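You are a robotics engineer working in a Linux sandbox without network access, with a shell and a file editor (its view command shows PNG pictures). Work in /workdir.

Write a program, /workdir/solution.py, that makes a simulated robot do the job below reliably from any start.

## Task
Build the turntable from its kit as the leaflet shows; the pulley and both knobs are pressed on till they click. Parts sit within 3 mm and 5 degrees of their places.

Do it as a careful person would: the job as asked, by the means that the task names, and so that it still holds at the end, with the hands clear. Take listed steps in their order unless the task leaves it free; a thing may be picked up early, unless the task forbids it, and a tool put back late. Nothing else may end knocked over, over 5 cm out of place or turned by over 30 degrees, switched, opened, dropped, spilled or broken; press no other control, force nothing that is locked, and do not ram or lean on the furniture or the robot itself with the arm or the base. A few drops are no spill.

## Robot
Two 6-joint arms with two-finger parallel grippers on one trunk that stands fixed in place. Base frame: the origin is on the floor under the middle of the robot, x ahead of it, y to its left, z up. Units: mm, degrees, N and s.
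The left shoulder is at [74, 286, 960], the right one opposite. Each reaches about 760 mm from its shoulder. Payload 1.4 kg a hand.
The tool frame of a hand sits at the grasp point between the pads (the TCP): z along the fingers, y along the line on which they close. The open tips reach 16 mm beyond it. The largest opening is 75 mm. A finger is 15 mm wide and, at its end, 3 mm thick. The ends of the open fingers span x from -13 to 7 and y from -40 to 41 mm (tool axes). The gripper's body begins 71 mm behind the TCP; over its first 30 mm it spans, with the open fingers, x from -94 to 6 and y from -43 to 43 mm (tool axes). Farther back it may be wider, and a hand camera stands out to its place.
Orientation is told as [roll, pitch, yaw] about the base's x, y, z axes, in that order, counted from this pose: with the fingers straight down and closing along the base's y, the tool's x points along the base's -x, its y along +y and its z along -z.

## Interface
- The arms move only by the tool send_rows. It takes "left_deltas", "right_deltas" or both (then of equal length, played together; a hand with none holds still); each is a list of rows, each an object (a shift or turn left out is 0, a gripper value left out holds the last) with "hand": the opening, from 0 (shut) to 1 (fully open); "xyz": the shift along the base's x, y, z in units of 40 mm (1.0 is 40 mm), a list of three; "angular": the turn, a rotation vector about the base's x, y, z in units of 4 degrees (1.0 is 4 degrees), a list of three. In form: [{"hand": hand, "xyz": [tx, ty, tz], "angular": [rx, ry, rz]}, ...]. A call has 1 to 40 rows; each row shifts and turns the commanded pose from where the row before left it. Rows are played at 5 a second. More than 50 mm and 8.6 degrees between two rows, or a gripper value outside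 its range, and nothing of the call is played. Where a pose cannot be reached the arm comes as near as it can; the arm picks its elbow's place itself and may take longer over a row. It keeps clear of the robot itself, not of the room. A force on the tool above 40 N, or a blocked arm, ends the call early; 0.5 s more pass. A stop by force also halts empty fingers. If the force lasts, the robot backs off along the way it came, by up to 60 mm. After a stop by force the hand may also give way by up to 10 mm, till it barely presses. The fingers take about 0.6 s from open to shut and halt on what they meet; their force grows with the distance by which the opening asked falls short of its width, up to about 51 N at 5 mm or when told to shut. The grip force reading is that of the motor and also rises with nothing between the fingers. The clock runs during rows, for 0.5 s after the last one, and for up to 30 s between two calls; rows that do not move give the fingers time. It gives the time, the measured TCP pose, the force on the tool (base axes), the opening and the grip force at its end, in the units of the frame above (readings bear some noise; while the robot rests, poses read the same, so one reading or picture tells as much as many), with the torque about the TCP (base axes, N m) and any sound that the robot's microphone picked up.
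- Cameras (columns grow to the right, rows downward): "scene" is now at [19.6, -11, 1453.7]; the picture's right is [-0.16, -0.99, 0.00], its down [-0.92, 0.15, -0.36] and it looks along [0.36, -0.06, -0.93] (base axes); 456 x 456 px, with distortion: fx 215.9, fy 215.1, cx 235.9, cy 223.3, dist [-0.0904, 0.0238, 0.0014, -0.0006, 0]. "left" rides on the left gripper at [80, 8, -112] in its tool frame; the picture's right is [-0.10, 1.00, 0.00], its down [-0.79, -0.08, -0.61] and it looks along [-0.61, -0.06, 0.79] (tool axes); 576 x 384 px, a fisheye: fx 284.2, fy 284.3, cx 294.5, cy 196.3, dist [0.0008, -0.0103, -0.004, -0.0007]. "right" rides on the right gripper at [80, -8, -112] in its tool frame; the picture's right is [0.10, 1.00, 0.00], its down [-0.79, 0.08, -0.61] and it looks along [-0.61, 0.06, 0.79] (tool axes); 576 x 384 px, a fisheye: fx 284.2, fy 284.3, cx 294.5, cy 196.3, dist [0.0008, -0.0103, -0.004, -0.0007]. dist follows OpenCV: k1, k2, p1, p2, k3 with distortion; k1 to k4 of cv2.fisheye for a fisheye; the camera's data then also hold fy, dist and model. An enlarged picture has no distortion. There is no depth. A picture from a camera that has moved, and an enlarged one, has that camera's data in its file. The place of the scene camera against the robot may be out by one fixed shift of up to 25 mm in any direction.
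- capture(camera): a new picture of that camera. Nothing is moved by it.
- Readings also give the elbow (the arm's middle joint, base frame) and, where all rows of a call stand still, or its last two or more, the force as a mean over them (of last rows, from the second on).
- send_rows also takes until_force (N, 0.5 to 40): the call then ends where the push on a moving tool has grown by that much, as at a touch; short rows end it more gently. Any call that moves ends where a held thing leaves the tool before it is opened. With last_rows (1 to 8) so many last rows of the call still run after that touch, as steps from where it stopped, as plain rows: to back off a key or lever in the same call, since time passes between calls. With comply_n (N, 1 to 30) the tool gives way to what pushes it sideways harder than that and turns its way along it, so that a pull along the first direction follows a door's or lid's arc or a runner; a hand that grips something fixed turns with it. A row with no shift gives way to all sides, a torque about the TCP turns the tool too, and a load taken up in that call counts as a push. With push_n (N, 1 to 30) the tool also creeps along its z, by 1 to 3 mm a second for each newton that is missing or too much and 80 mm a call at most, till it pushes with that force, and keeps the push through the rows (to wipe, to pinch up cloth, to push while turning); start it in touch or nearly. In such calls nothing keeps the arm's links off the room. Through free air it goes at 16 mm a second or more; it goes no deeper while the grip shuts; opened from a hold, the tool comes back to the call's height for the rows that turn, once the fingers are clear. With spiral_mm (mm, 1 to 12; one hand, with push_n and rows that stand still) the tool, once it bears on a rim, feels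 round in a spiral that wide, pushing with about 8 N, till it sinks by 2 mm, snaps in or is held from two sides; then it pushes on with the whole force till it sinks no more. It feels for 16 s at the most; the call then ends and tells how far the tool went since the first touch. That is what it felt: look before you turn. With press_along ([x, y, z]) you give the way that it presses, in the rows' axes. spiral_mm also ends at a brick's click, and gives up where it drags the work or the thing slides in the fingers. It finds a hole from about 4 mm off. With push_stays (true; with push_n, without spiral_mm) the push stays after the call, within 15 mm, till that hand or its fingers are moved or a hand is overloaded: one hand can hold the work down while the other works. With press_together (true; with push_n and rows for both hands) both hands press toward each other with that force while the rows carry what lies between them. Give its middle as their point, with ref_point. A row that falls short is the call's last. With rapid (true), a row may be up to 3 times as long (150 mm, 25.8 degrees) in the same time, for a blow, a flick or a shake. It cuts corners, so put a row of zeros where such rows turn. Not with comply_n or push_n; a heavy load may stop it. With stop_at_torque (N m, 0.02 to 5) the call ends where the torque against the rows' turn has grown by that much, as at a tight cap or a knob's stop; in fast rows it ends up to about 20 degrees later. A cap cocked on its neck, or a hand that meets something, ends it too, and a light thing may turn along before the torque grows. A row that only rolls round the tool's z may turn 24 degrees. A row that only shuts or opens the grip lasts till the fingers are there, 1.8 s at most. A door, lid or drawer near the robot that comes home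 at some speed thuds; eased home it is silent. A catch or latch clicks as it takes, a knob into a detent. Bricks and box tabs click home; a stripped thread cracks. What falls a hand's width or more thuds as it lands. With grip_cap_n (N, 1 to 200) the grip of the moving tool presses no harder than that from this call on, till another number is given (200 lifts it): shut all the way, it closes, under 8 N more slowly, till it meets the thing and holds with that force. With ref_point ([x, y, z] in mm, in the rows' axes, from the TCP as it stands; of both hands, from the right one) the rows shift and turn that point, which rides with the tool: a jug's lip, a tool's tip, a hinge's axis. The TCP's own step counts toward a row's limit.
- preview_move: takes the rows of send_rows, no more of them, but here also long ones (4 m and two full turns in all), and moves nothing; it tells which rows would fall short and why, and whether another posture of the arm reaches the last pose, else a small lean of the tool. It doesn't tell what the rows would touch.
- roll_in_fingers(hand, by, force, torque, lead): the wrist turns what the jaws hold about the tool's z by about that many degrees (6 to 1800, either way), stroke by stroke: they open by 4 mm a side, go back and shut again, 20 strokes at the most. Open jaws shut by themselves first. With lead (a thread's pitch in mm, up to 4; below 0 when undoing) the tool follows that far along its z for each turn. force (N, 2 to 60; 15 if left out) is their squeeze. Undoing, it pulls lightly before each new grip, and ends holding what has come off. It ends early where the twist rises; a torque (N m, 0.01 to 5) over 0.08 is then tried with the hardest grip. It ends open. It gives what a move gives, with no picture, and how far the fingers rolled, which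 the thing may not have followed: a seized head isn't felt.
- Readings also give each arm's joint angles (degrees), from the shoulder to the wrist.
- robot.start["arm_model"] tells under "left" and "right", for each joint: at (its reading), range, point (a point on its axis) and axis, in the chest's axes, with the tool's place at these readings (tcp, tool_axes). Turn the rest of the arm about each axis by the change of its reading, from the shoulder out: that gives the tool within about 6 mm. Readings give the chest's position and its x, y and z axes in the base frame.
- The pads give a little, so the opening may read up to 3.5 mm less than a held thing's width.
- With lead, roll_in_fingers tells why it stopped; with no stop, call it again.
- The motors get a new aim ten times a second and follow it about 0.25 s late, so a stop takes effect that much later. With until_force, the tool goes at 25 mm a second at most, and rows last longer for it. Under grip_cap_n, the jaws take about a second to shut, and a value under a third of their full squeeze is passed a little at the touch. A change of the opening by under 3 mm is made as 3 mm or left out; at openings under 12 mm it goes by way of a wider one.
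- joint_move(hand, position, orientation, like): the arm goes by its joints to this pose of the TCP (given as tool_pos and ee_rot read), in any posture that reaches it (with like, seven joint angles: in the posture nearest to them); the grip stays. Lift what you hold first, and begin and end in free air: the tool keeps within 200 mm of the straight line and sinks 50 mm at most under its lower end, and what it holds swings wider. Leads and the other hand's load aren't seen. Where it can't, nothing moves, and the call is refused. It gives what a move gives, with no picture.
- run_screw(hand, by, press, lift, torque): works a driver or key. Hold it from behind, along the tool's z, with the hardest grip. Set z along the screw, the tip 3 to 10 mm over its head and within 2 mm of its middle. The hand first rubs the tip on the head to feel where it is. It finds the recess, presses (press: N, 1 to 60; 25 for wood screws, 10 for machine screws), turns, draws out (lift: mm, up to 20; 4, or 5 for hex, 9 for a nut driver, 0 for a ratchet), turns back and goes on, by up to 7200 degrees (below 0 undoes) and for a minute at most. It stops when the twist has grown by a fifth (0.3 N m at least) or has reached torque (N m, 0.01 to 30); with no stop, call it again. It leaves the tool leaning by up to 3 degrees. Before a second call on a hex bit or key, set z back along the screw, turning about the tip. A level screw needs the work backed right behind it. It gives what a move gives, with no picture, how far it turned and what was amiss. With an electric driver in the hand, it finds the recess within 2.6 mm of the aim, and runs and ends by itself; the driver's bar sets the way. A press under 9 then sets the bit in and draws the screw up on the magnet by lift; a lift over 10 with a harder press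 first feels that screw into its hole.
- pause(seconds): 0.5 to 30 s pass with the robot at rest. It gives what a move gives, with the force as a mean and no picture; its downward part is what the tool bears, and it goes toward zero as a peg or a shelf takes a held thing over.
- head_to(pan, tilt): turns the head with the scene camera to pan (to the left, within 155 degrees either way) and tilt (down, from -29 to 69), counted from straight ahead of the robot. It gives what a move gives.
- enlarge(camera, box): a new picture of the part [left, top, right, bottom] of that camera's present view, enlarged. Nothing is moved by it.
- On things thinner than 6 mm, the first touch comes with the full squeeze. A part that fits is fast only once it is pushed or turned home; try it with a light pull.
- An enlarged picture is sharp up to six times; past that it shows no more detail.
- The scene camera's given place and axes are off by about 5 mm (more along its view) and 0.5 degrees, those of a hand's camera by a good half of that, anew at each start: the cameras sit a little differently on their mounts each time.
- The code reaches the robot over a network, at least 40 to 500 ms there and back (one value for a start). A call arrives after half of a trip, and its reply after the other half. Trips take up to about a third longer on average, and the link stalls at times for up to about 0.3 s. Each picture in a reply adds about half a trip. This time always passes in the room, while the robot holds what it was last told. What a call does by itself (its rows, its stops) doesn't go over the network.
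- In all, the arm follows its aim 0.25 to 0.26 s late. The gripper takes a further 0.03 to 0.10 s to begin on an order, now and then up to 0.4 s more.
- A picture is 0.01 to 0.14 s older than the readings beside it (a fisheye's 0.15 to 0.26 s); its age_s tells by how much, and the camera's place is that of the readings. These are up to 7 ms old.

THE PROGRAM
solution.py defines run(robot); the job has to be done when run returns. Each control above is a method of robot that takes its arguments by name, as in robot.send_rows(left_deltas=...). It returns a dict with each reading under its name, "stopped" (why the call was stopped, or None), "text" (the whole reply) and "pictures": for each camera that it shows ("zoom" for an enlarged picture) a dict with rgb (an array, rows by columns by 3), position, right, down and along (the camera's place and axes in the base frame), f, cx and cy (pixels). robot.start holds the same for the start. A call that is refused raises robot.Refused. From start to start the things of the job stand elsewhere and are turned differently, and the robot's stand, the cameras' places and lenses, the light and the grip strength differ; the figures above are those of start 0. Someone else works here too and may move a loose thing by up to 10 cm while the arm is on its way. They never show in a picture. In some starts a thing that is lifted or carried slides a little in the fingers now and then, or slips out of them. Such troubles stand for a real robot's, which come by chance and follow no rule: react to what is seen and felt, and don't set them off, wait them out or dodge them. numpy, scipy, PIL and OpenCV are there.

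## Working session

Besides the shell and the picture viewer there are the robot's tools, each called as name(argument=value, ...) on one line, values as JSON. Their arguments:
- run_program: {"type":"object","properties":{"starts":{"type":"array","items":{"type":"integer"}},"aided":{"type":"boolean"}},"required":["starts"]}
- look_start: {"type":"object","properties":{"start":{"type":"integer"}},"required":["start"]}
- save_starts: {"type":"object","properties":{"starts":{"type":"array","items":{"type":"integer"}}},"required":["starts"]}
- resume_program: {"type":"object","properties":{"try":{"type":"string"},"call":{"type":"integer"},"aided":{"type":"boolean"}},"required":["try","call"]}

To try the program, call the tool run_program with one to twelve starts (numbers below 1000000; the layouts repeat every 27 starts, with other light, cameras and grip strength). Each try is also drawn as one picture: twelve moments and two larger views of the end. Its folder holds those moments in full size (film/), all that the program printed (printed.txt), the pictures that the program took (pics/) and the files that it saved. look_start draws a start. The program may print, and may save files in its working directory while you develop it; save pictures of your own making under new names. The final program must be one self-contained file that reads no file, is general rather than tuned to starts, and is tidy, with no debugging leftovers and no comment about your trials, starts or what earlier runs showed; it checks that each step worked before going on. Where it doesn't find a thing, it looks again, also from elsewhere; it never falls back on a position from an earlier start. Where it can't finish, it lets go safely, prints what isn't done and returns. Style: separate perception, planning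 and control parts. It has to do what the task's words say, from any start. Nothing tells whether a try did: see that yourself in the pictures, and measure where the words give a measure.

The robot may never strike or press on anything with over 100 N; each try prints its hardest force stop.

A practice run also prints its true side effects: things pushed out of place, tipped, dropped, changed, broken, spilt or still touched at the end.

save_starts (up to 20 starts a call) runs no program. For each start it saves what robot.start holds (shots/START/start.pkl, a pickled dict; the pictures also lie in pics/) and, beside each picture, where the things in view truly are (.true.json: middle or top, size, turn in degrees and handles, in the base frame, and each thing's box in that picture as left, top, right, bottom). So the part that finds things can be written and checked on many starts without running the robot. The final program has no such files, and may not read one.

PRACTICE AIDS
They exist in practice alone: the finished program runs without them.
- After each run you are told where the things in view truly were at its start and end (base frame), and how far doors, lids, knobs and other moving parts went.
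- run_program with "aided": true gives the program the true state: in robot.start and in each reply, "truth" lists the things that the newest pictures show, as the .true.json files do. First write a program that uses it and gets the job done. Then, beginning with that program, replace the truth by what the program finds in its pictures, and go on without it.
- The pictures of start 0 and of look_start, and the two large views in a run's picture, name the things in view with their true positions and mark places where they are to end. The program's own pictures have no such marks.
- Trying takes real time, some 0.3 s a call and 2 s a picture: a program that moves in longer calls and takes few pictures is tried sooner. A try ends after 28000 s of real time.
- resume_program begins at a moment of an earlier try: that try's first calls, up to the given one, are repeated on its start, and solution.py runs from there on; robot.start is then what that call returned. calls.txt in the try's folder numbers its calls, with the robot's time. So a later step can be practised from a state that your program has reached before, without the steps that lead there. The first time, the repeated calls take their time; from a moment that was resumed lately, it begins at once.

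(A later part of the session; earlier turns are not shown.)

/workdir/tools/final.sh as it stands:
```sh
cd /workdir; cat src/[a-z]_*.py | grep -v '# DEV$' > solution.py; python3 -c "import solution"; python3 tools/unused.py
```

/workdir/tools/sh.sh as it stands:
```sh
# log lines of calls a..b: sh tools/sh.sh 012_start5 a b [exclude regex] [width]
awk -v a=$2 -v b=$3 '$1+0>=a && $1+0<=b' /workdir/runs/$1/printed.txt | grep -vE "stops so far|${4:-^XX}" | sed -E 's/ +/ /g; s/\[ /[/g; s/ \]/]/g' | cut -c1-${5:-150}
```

View /workdir/v/a.png

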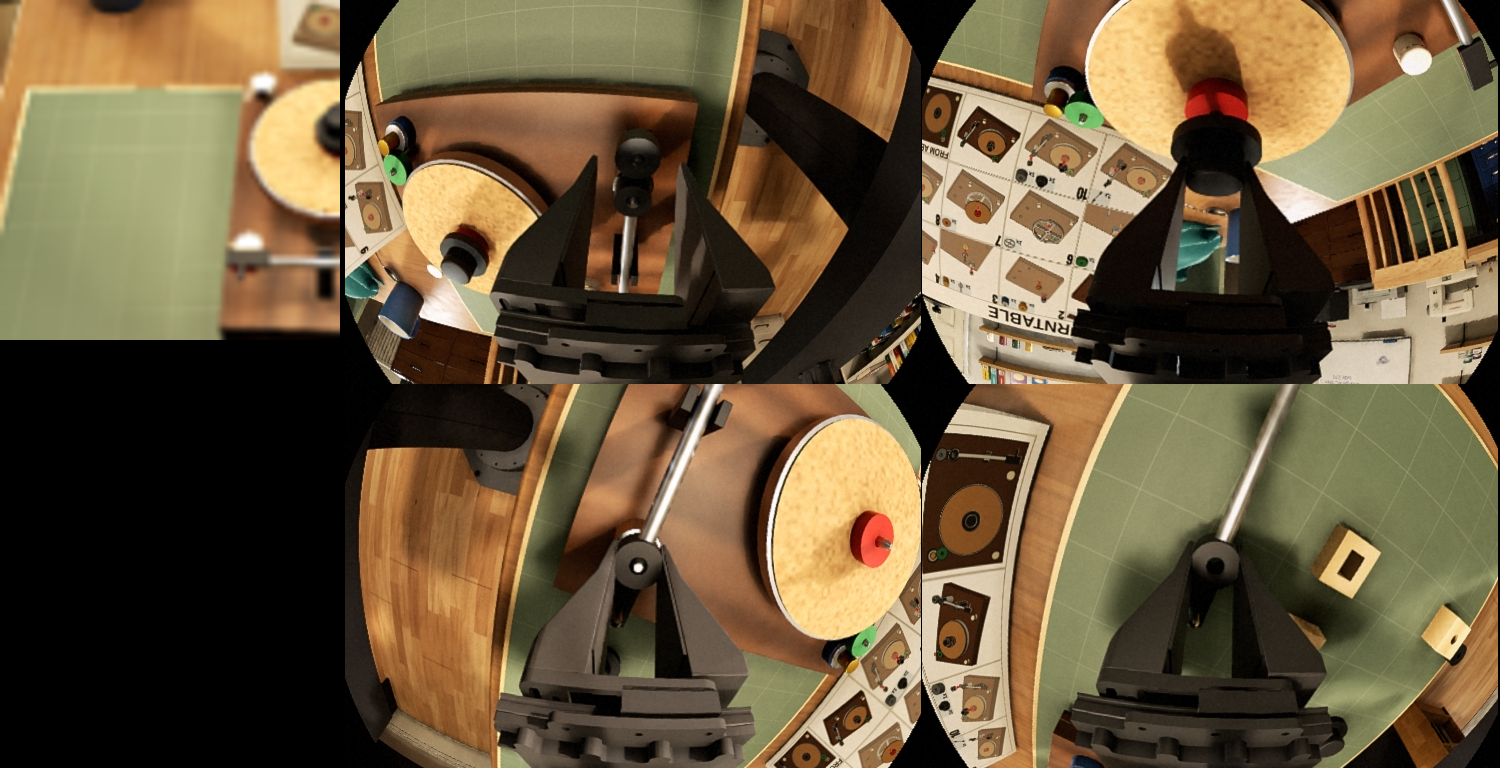

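```bash
cd /workdir && sh tools/sh.sh 035_start166 301 400 "track" 170 | head -90; sed -n '/^class HandCamera/,$p' src/h_eyes.py
```

```text
 301 383 grip 22.8 55.5 [4.6 -0. 20.3] ax[-20. 0.1]
 303 385 loc #373 0.55,0.55/817 [-100.6 -260.9 43.5] d [-1. 0.5 -0.8] 0.2 F [0.3 -0.8 -0.8] gap 22.8
 304 385 held #375 0.68,0.68/251 [5.1 0.1 20.] ax[-20. -0.1] at [-98.6 -260.4 23.] t0.3
 304 385 next [103.5 -132. 41.7] t0.0 lean 20 True 0.0s
 306 393 loc #377 0.32,0.56/687 [95. -130.5 85.1] d [-7.8 1.5 -1.7] 0.9 F [1.9 -0.3 -0.5] gap 22.8
 308 395 loc #379 0.62,0.62/636 [100.7 -130.1 86.8] d [-1.6 1.6 0.7] 0.3 F [-0.9 -0.6 -0.4] gap 22.8
 309 395 held #381 0.70,0.70/251 [5. 0.1 20.6] ax[-20.8 0.] at [102.9 -129.2 65.8] t0.7
 310 395 seat #383 0.70/153 [103.9 -131.9 41.7] [0.4 0.1]
 312 397 loc #384 0.60,0.60/580 [102.2 -133.9 74.9] d [0.9 -0.8 0.3] 0.1 F [0.9 1. 0.4] gap 22.8
 313 397 held #386 0.66,0.66/252 [5.2 0.1 19.8] ax[-20.2 -0.] at [104.2 -133.1 54.6] t0.6
 315 399 loc #388 0.63,0.63/592 [103.3 -133.6 76.9] d [0.3 0.2 1.4] 0.2 F [3.1 0.3 0.5] gap 22.8
 316 399 held #390 0.67,0.67/252 [5.2 0.1 19.8] ax[-20.1 -0.1] at [105.2 -132.8 56.5] t0.4
 318 401 loc #392 0.60,0.60/568 [101.1 -134.2 73.1] d [-0.9 -1.5 -1.4] 0.3 F [-0.9 -0.9 -0.1] gap 22.8
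 319 401 held #394 0.67,0.67/252 [5.2 0.1 19.8] ax[-20.2 -0.1] at [102.8 -133.5 52.8] t0.2
 321 403 loc #396 0.61,0.61/598 [103. -133.3 77.] d [-0. -0.2 0.2] 0.1 F [-2.5 -0.4 0.] gap 22.8
 322 403 held #398 0.66,0.66/252 [5.2 0.1 19.7] ax[-20.1 -0.1] at [104.8 -132.5 56.7] t0.3
 322 403 lined [0.9 -0.6 2.2] [0.3 -0.2 0.1] 8
 324 406 loc #400 0.60,0.60/565 [102.8 -132.3 73.1] d [-0.4 0.4 1.4] 0.1 F [2.3 1. 9.] gap 22.8
 325 406 held #402 0.66,0.66/252 [5.2 0.1 19.7] ax[-20.3 -0.2] at [104.6 -131.5 52.8] t0.2
 325 406 lower to 4.8 at [0.7 0.4 11.1] [0.2 0.1 0.1] F [2.3 1. 9.] 
 327 408 loc #404 0.60,0.60/571 [102.7 -132.3 73.1] d [0.2 0. 0.5] 0.1 F [0.7 0.4 10.5] gap 22.8
 328 408 held #406 0.66,0.66/251 [5.2 0.1 19.7] ax[-20.3 -0.3] at [104.6 -131.5 52.8] t0.4
 328 408 lower to 4.8 at [1.5 0.8 11.1] [0.3 -0.1 0.1] F [0.7 0.4 10.5] 
 330 409 loc #408 0.61,0.61/568 [102.6 -132.3 73.] d [0.6 -0.6 0.3] 0.1 F [-2.2 -0.6 7.8] gap 22.8
 331 409 held #410 0.65,0.65,0.65,0.65/252 [5.2 0.2 19.6] ax[-20.3 -0.2] at [104.6 -131.4 52.8] t0.5
 331 409 lower to 4.8 at [2.2 1.3 11.1] [0.3 -0.4 -0.2] F [-2.2 -0.6 7.8] 
 333 413 loc #414 0.62,0.62/555 [102.6 -132.2 73.] d [-0.2 -0.3 0.2] 0.1 F [0.8 0.5 8.5] gap 22.8
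 334 413 held #416 0.64,0.64/253 [5.2 0.1 19.7] ax[-20.4 -0.2] at [104.6 -131.5 52.7] t0.6
 334 413 lower to 4.8 at [2.9 1.7 11.] [0.1 -0.6 -0.2] F [0.8 0.5 8.5] 
 336 417 loc #418 0.61,0.61/552 [102.5 -132.2 73.] d [-0.2 0.1 0.3] 0.1 F [-0.1 0.7 10.1] gap 22.8
 337 417 held #420 0.64,0.65/253 [5.2 0.1 19.7] ax[-20.4 -0.2] at [104.6 -131.5 52.8] t0.8
 337 417 lower to 4.8 at [3.7 2.1 11.1] [0. -0.8 -0.3] F [-0.1 0.7 10.1] 
 339 420 loc #422 0.62,0.61/556 [102.6 -132.3 73.] d [-0.2 -0.7 0.1] 0.1 F [1.8 0.5 6.9] gap 22.8
 340 420 held #424 0.64,0.64/253 [5.2 0.1 19.7] ax[-20.4 -0.2] at [104.7 -131.4 52.7] t1.0
 340 420 lower to 4.8 at [4.6 2.5 11.] [0.4 -0.9 -0.2] F [1.8 0.5 6.9] 
 342 424 RETRY tone knob
 342 424 next [103.5 -132. 41.7] t0.0 lean 20 True 0.0s
 344 426 loc #426 0.59,0.58/644 [100.2 -131.7 83.5] d [-2.7 0.7 -1.1] 0.4 F [-1.9 -0.8 0.] gap 22.8
 345 426 held #428 0.67,0.67/251 [5.1 0.1 20.4] ax[-21.2 -0.1] at [102.5 -130.9 62.7] t0.8
 346 426 seat #430 0.69/144 [103.8 -131.8 41.7] [0.4 0.2]
 348 428 loc #431 0.61,0.61/578 [101.7 -131.3 75.9] d [-0.3 0.3 0.3] 0.1 F [-1.7 -0.7 -0.1] gap 22.8
 349 428 held #433 0.66,0.66,0.66/253 [5.2 0.1 19.7] ax[-20.5 -0.] at [103.7 -130.6 55.7] t0.5
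 351 430 loc #436 0.61,0.61/570 [102.9 -130.9 74.8] d [-1.2 1.3 -0.1] 0.2 F [-1.6 -0.7 0.4] gap 22.8
 352 430 held #438 0.66,0.67,0.67,0.67/253 [5.3 0.1 19.6] ax[-20.5 -0.1] at [104.7 -130.2 54.5] t0.1
 354 432 loc #442 0.60,0.60/572 [103.4 -131.5 74.7] d [-0.5 0.8 -0.] 0.1 F [-2.1 -0.9 0.] gap 22.8
 355 432 held #444 0.66,0.66,0.66,0.66/253 [5.3 0.1 19.6] ax[-20.5 -0.1] at [105.3 -130.8 54.4] t0.1
 355 432 lined [0.2 0.5 -0.1] [-0.1 -0.1 -0.2] 6
 357 434 loc #448 0.61,0.61/566 [102.8 -131.7 73.] d [-0.1 0.4 1.5] 0.2 F [-4.1 -0.3 5.9] gap 22.8
 358 434 held #450 0.66,0.65/253 [5.3 0.1 19.7] ax[-20.6 -0.1] at [104.6 -130.9 52.8] t0.2
 358 434 lower to 4.8 at [-0.4 0.4 11.1] [0.1 0.1 -0.1] F [-4.1 -0.3 5.9] 
 360 436 loc #452 0.62,0.62/564 [102.7 -131.7 73.1] d [0.2 -0.2 0.5] 0.1 F [0.3 1.2 11.3] gap 22.8
 361 436 held #454 0.65,0.65/253 [5.2 0.1 19.7] ax[-20.6 -0.1] at [104.6 -130.9 52.8] t0.2
 361 436 lower to 4.8 at [-0.8 0.8 11.1] [0.2 -0. -0.1] F [0.3 1.2 11.3] 
 363 438 loc #456 0.62,0.62/567 [102.8 -131.7 73.1] d [-0.1 0.1 0.1] 0.0 F [-2.9 -0.1 7.8] gap 22.8
 364 438 held #458 0.66,0.66,0.66,0.66/254 [5.2 0.1 19.6] ax[-20.5 -0.1] at [104.7 -130.9 52.9] t0.2
 364 438 lower to 4.8 at [-1.2 1.2 11.2] [0.2 -0. -0.] F [-2.9 -0.1 7.8] 
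 366 442 loc #462 0.60,0.60/565 [102.9 -131.9 73.] d [-0.9 0.4 0.] 0.1 F [-0.7 -0.7 11.] gap 22.8
 367 442 held #464 0.65,0.65,0.65,0.65/253 [5.2 0.1 19.7] ax[-20.6 -0.2] at [104.7 -130.9 52.7] t0.8
 367 442 lower to 4.8 at [-1.5 1.7 11.] [0.8 0.2 0.] F [-0.7 -0.7 11.] 
 369 446 loc #468 0.61,0.61/567 [103. -131.7 72.9] d [-0.9 -0.1 0.4] 0.1 F [0. 0.2 10.6] gap 22.8
 370 446 held #470 0.65,0.64,0.65,0.64/253 [5.2 0.1 19.6] ax[-20.5 -0.2] at [104.9 -130.7 52.6] t0.8
 370 446 lower to 4.8 at [-1.6 2.3 10.9] [0.8 0.1 0.1] F [0. 0.2 10.6] 
 372 450 loc #474 0.60,0.60/560 [103.2 -131.9 72.8] d [-1.2 1.1 0.8] 0.2 F [-2.1 0.4 10.9] gap 22.8
 373 450 held #476 0.65,0.65,0.65,0.65/253 [5.3 0.1 19.6] ax[-20.7 -0.1] at [105. -130.9 52.6] t0.8
 373 450 lower to 4.8 at [-1.6 2.6 10.9] [0.7 0.3 0.2] F [-2.1 0.4 10.9] 
 375 453 RETRY tone knob
 375 453 next [103.5 -132. 41.7] t0.0 lean 21 True 0.0s
 377 455 loc #480 0.57,0.57/628 [100.4 -134.2 79.2] d [-1.3 -1.9 -2.] 0.4 F [2.8 1.2 0.1] gap 22.8
 378 455 held #482 0.68,0.68,0.68,0.68/252 [5.3 0.1 19.6] ax[-20.7 -0.1] at [102.1 -133.5 58.9] t0.7
 379 455 seat #486 0.70/129 [103.8 -131.7 41.7] [0.3 0.3]
 381 457 loc #487 0.61,0.61/561 [101.8 -133.8 73.9] d [0.3 -0.1 0.6] 0.1 F [-1.2 0.4 -0.4] gap 22.8
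 382 457 held #489 0.68,0.67,0.68/252 [5.2 0.1 19.6] ax[-20.7 -0.1] at [103.6 -133.1 53.7] t0.3
 384 459 loc #492 0.59,0.59/565 [101.3 -133.8 73.2] d [0.2 -0.5 -0.3] 0.1 F [1.9 0.2 -1.2] gap 22.8
 385 459 held #494 0.66,0.67,0.67/250 [5.3 0.1 19.6] ax[-20.7 -0.1] at [103. -133.1 52.9] t0.4
 387 461 loc #497 0.61,0.61/572 [102.3 -132.5 74.6] d [-0.1 -0.1 -0.1] 0.1 F [1. 0.2 -0.2] gap 22.8
 388 461 held #499 0.67,0.67,0.67/252 [5.3 0.1 19.6] ax[-20.7 -0.1] at [104.2 -131.8 54.4] t0.1
 388 461 lined [0.4 -0.1 -0.1] [-0.1 -0.1 0.2] 6
 390 464 loc #502 0.61,0.61/560 [103.3 -132. 72.9] d [0.2 -0.3 1.7] 0.1 F [0.9 0.1 7.7] gap 22.8
 391 464 held #504 0.66,0.66,0.66,0.66/253 [5.2 0.1 19.6] ax[-20.8 -0.2] at [105.4 -131.2 52.7] t0.4
 391 464 lower to 4.8 at [1.6 0.5 11.] [0.1 -0.4 0.3] F [0.9 0.1 7.7] 
 393 466 loc #508 0.63,0.62/568 [103. -132.1 73.] d [0.4 0.3 0.5] 0.1 F [2.3 1.1 6.2] gap 22.8
 394 466 held #510 0.64,0.64,0.64,0.64/252 [5.2 0.1 19.7] ax[-20.8 -0.2] at [105.3 -131.3 52.8] t0.9
 394 466 lower to 4.8 at [3.1 0.9 11.1] [0.3 -0.8 0.3] F [2.3 1.1 6.2] 
 396 468 loc #514 0.61,0.61/559 [102.9 -132.1 73.1] d [0.8 -0.7 0.3] 0.1 F [0.9 0.8 7.4] gap 22.8
 397 468 held #516 0.64,0.64,0.64,0.64/253 [5.3 0.2 19.6] ax[-20.9 -0.3] at [105.2 -131.2 52.9] t1.3
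 397 468 lower to 4.8 at [4.5 1.4 11.2] [0.4 -1.2 0.3] F [0.9 0.8 7.4] 
 399 472 loc #520 0.62,0.62/559 [102.7 -132.3 73.] d [0. -0.1 0.6] 0.1 F [-2.3 -0.4 3.4] gap 22.8
 400 472 held #522 0.64,0.64,0.64,0.64/252 [5.3 0.1 19.7] ax[-21. -0.2] at [105.2 -131.4 52.8] t1.5
 400 472 lower to 4.8 at [5.9 1.7 11.1] [0.4 -1.4 0.3] F [-2.3 -0.4 3.4] 
class HandCamera:
    """Finds where a hand truly is, and measures parts from close by."""

    def __init__(self, robot, arm, bench):
        self.robot, self.arm, self.bench = robot, arm, bench
        self.mount = inverse(arm.read) @ View(robot.start["pictures"][arm.side]).told
        self.wide = None

    def calibrate(self, doubt):
        """Find how the camera sits on the hand, by the open fingers."""
        self._capture()
        views = [self.wide, self.close_up(apply(self.arm.hand, (0, 0, -5)), 55)]
        for view in views:
            view.pose, view.covered = self.mount, None
        fingers = Thing(finger_edges(self.arm.gap), np.eye(4), "fingers")
        if locate_camera(views, [fingers], spread(doubt, 0.2), np.array([5, 0, 14]), step=1.5, tries=4000).score > 0.5:
            self.mount = self.wide.pose

    def locate(self, tries=1500, boldness=3.5):
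        """Correct the arm's model by the board and the plinth; returns how well they fit, if they are in view."""
        arm, bench = self.arm, self.bench
        landmarks = [*FIXTURES, bench.plinth, *(part for part in bench.fitted.values() if part.name != "tone arm")]
        self._capture()
        others = [thing for thing in bench.things() if thing not in landmarks]
        doubt, pivot = arm.model.doubt(arm.posture), arm.hand[:3, 3]
        fit = Fit([self.wide], landmarks, 1.3 * doubt, others, pivot, tries=tries, step=4)
        bold = Fit([self.wide], landmarks, boldness * doubt, others, pivot, tries=12000, step=4)
        if bold.score > fit.score + 0.03:
            fit = bold
        self.before = arm.hand  # DEV
        if fit.score >= LOCATED:
            variance = 2 * fit.error + np.diag([0.1, 0.1, 0.1, 0.02, 0.02, 0.02]) ** 2
            arm.model.learn(arm.posture, inverse(fit.motion) @ arm.hand, variance)
        self._place(self.wide)
        return fit.score if fit.count > 30 else LOCATED

    def close_up(self, point, radius):
        """An enlarged view of what lies within the radius of a point."""
        wide = self.wide
        half = np.clip(wide.focal[0] * np.arctan(radius / norm(point - wide.eye)), 48, 150)
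        middle = np.clip(wide.project(point), half, (wide.width - half, wide.height - half))
        box = np.concatenate([middle - half, middle + half]).tolist()
        return self._place(View(self.robot.enlarge(camera=self.arm.side, box=box)["pictures"]["zoom"]))

    def search(self, spot, radius, least):
        """Look for the missing parts round a spot, also among the guesses there; take in finds from that merit on."""
        bench, area = self.bench, spot[:2] + np.array([[-radius], [radius]])
        search = Search(self.close_up(spot, radius + 15), area)
        guesses = [part for part in bench.guesses() if norm((part.middle - spot)[:2]) < radius]
        bench.loose = [part for part in bench.loose if part not in guesses]
        bench.loose += search.parts(bench.missing(), bench.things(), guesses, bench.refuted, least)
        for guess in guesses:
            if guess.name in bench.missing() and all(overlap(guess, part) < 2.5 for part in bench.loose):
                bench.loose.append(guess)

    def inspect(self, part):
        """Make sure of a loose part whose pose is roughly known, and correct it; returns whether it is there."""
        views, others = self._views_of(part, 22), self.bench.things(part)
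        guesses = [righted(part)] if part.pose[2, 2] > 0.99 else [righted(part), part]
        depth = np.concatenate([6 * unit(part.middle - part.seen_from), np.zeros(3)])
        fits = [refit(views, guess, np.column_stack([pose_doubt(guess, 2, 100 / part.shape.radius), depth]), others,
                      wary=True, tries=3000) for guess in guesses]
        score, found = best_of(fits)
        if len(views) == 1 and (score < 0.6 or found.pose[2, 2] < 0.99):
            guess = Search(views[0]).weigh_all_ways(found if score > 0.3 else part, others)[1]
            fits += [refit(views, guess, pose_doubt(guess, shift, 40 / part.shape.radius), others, wary=True,
                           tries=3000) for shift in (1, 3)]
        score, found = best_of((score - 0.1 * leans_on_nothing(found), found) for score, found in fits)
        if score < 0.35:
            return False
        part.pose = found.pose
        part.confirmed = self.track(part, views) and not mistaken(views[-1], part, others)
        return part.confirmed

    def track(self, part, views=None):
        """Follow up a loose part whose pose is nearly known; returns whether it is there."""
        views, others = views or self._views_of(part, 12), self.bench.things(part)
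        score, found = refit(views, part, pose_doubt(part, 1, 30 / part.shape.radius), others, wary=True)
        ray = unit(found.middle - self.wide.eye)
        at_rest = settled(found, ray)
        if at_rest:
            doubt = pose_doubt(at_rest, 0.6, 0.5)
            if ray[2] < -GRAZING:
                doubt[2] = 0
            if at_rest.pose[2, 2] > 0.999:
                doubt[3:5] = 0
            rest_score, at_rest = refit(views, at_rest, doubt, others, wary=True)
            credit = 0.08 + 0.03 * max(0, at_rest.bottom - found.bottom - 2) + 0.1 * self.is_hidden(part)
            if rest_score + credit > score:
                score, found = rest_score, at_rest
        if score > MADE_OUT:
            part.pose = found.pose
        return score > MADE_OUT

    def is_hidden(self, part):
        return self.bench.hidden_share(part, self.wide.eye) > 0.65

    def measure_held(self):
        """Find how the held part sits in the fingers; returns whether it was made out."""
        arm, part = self.arm, self.arm.part
        views = self._views_of(part, 8)
        score, found = self._fit_held(views, 0, np.zeros(3), 1)
        swivels = [angle * arm.hand[:3, 1] for angle in (0, 15, -15, 30, -30)]
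        if part.name == "tone arm":
            swivels[1:1] = [angle * part.pose[:3, 2] for angle in (16, -16)]
        for swivel in swivels:
            slid = self._fit_held(views, 0, swivel, 5)
            if slid[0] > score + 0.04:
                score, found = slid
            if score > 0.55:
                break
        if score <= MADE_OUT:
            score, found = best_of(self._fit_held(views, sag, np.zeros(3), 5) for sag in (8, 14, 20))
            score -= 0.2
        self.score = score  # DEV
        if score > MADE_OUT:
            part.pose, arm.held = found.pose, inverse(arm.hand) @ found.pose
        return score > MADE_OUT

    def _fit_held(self, views, sag, swivel, looseness):
        """Depth is hard to see, so a slide along the line of sight counts only as far as one across it shows."""
        arm, part = self.arm, self.arm.part
        pivot, closing, others = apply(arm.hand, PINCH), arm.hand[:3, 1], self.bench.things(part)
        doubt = np.kron(np.eye(2), arm.hand[:3, :3]) * (0.6, 0.4, 0.6, 0.6, 1.2, 0.6)

        def slide_of(thing):
            return apply(thing.pose @ inverse(arm.gripped), PINCH) - pivot

        guess = part.moved(twist(np.concatenate([-(slide_of(part) @ closing) * closing - sag * Z, swivel]), pivot))
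        spin = np.concatenate([np.zeros(3), 1.4 * (looseness - 1) * (part.name == "tone arm") * part.pose[:3, 2]])
        squaring = np.concatenate([np.zeros(3), np.degrees(arm.gripped[1, 2]) * np.cross(closing, part.pose[:3, 2])])
        loose = np.column_stack([doubt * ((looseness, 1) * 3), spin, squaring])
        score, found = refit(views, guess, loose, others, pivot=pivot, tries=800 * looseness)
        slide, ray = slide_of(found), unit(pivot - self.wide.eye)
        limit = 0.5 + 1.6 * norm(np.cross(slide, ray))
        excess = (slide @ ray - np.clip(slide @ ray, -limit, limit)) * ray
        if excess.any():
            fit = refit(views, found.moved(pose(None, -excess)), across(doubt, ray), others, pivot=pivot, tries=500)
            if fit[0] > score - 0.15:
                return fit
        return score, found

    def find_seat(self, seat):
        """The pose that a part has in its seat, by the pin or hole as it now stands; None if that isn't there."""
        host = self.bench.host(seat)
        point = self.bench.place_of(seat)[:3, 3] + (seat.entry - seat.home - 4) * Z
        views = [self.close_up(point, 28)]
        score, found = refit(views, host, spread(0.7, 0, 0.4), self.bench.things(host), pivot=point)
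        if score > MADE_OUT:
            return self.bench.place_of(seat, found)
        plinth = self.bench.plinth
        support = Outline(self.wide, [plinth], self.bench.things(plinth), 4).support()
        return self.bench.place_of(seat) if support.sum() >= 0.25 * len(support) else None

    def height_over(self, seat):
        """How far the held part is above its seat, whose host may have risen with it; infinite if that isn't seen."""
        self._capture()
        part, host, home = self.arm.part, self.bench.host(seat), self.bench.place_of(seat)
        views, point = [self.wide, self.close_up(part.pose[:3, 3], 35)], home[:3, 3]
        guesses = [host.moved(pose(None, share * (part.pose - home)[:3, 3])) for share in (0, 0.5, 1)]
        score, found = best_of(refit(views, guess, spread(1, 0.7, 1.5), self.bench.things(host), pivot=point,
                                     tries=4000) for guess in guesses)
        return (part.pose - found.pose @ inverse(host.pose) @ home)[2, 3] if score > LOCATED else np.inf

    def measure_fitted(self, part):
        """How well a part that has been let go in its seat is made out, and the part as it is seen."""
        doubt = spread(1.2, 30 / part.shape.radius, 2.5, 0.7 * (part.name in SYMMETRY))
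        return refit(self._views_of(part, 8), part, doubt, self.bench.things(part), tries=4000)

    def _views_of(self, part, margin):
        if part.shape.radius > 60:
            return [self.wide, self.close_up(apply(part.pose, 8 * Z), 35 + margin)]
        return [self.close_up(part.middle, part.shape.radius + margin)]

    def _capture(self):
        self.wide = self._place(View(self.robot.capture(camera=self.arm.side)["pictures"][self.arm.side]))

    def _place(self, view):
        arm, gap = self.arm, self.arm.gap
        if arm.part:
            arm.part.pose = arm.hand @ arm.held
        view.pose = arm.hand @ self.mount
        view.covered = lambda seen, points: fingers_hide(gap, self.mount[:3, 3],
                                                         apply(self.mount @ inverse(seen.pose), points))
        return view


def refit(views, thing, doubt, others, wary=False, **options):
    """How well a thing fits the views at its best pose nearby, and the thing there; be wary if it may be absent.

    Edges that would run through pitch-black parts of a picture count less against it.
    """
    others = [other for other in others if other.shape is not BOARD or thing.bottom < -4]
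    fit = Fit(views, [thing], doubt, others, slack=1.5, **options)
    if not fit.score:
        return 0.0, thing
    lit = np.concatenate([sample(o.view.tone, o.pixels).max(1) > PITCH_BLACK for o in fit.outlines if len(o.pixels)])
    score = fit.support.sum() / max(np.maximum(fit.support, 0.35 + 0.65 * lit).sum(), 30)
    return min(score, fit.ceiling) if wary else score, thing.moved(fit.motion)


def mistaken(view, part, others):
    """Whether a part of another kind suits the view clearly better, by its edges and colours."""
    search, merits = Search(view), {}
    for kind in LOOK_ALIKE if part.name in LOOK_ALIKE else ():
        guess = Thing(SHAPES[kind], part.pose, kind)
        merits[kind] = search.weigh(guess.moved(pose(None, part.middle - guess.middle)), others, ())[0]
    mistaken.scores = merits  # DEV
    return any(merit > max(merits[part.name] + 0.1, 0.45) for merit in merits.values())


def settled(thing, ray):
    """The thing at rest on the table, the board or the plinth if it nearly is so, else None.

    It is moved there along the ray by which it is seen, unless that only grazes the top.
    """
    if angle_between(thing.pose[:3, 2], Z) < 8:
        thing = righted(thing)
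    points = apply(thing.pose, thing.shape.skin)
    foot = points[points[:, 2] < thing.bottom + 0.5].mean(0)
    levels = (0, DECK_Z) if (np.abs(foot[:2]) < BOARD_HALF).all() else (TABLE_Z, DECK_Z)
    rise = min((level - thing.bottom for level in levels), key=abs)
    if not -6 < rise < 12:
        return None
    return thing.moved(pose(None, rise * ray / ray[2])) if ray[2] < -GRAZING else thing
```

```bash
cd /workdir && sh tools/final.sh && cp -r src bak/src_036 && cp solution.py bak/solution_036.py && diff solution.py bak/solution_034.py | cut -c1-140; grep -n -i -E "DEV|debug|trial|earlier|practice|open\(|pickle|truth|imwrite|\.save" solution.py | head; md5sum solution.py
```

```text
2620 lines
2014d2013
< CARRY_PACE = 12.0       # the most that a row takes a held part sideways; one that falls at speed rolls far
2077c2076
<             count = int(max(norm(shift) / 48, norm(spin) / 8.4, norm(shift[:2]) / CARRY_PACE if self.part else 0)) + 1
---
>             count = int(max(norm(shift) / 48, norm(spin) / 8.4)) + 1
9f3a73ac00c6428ee34fd4d52df32263  solution.py
```

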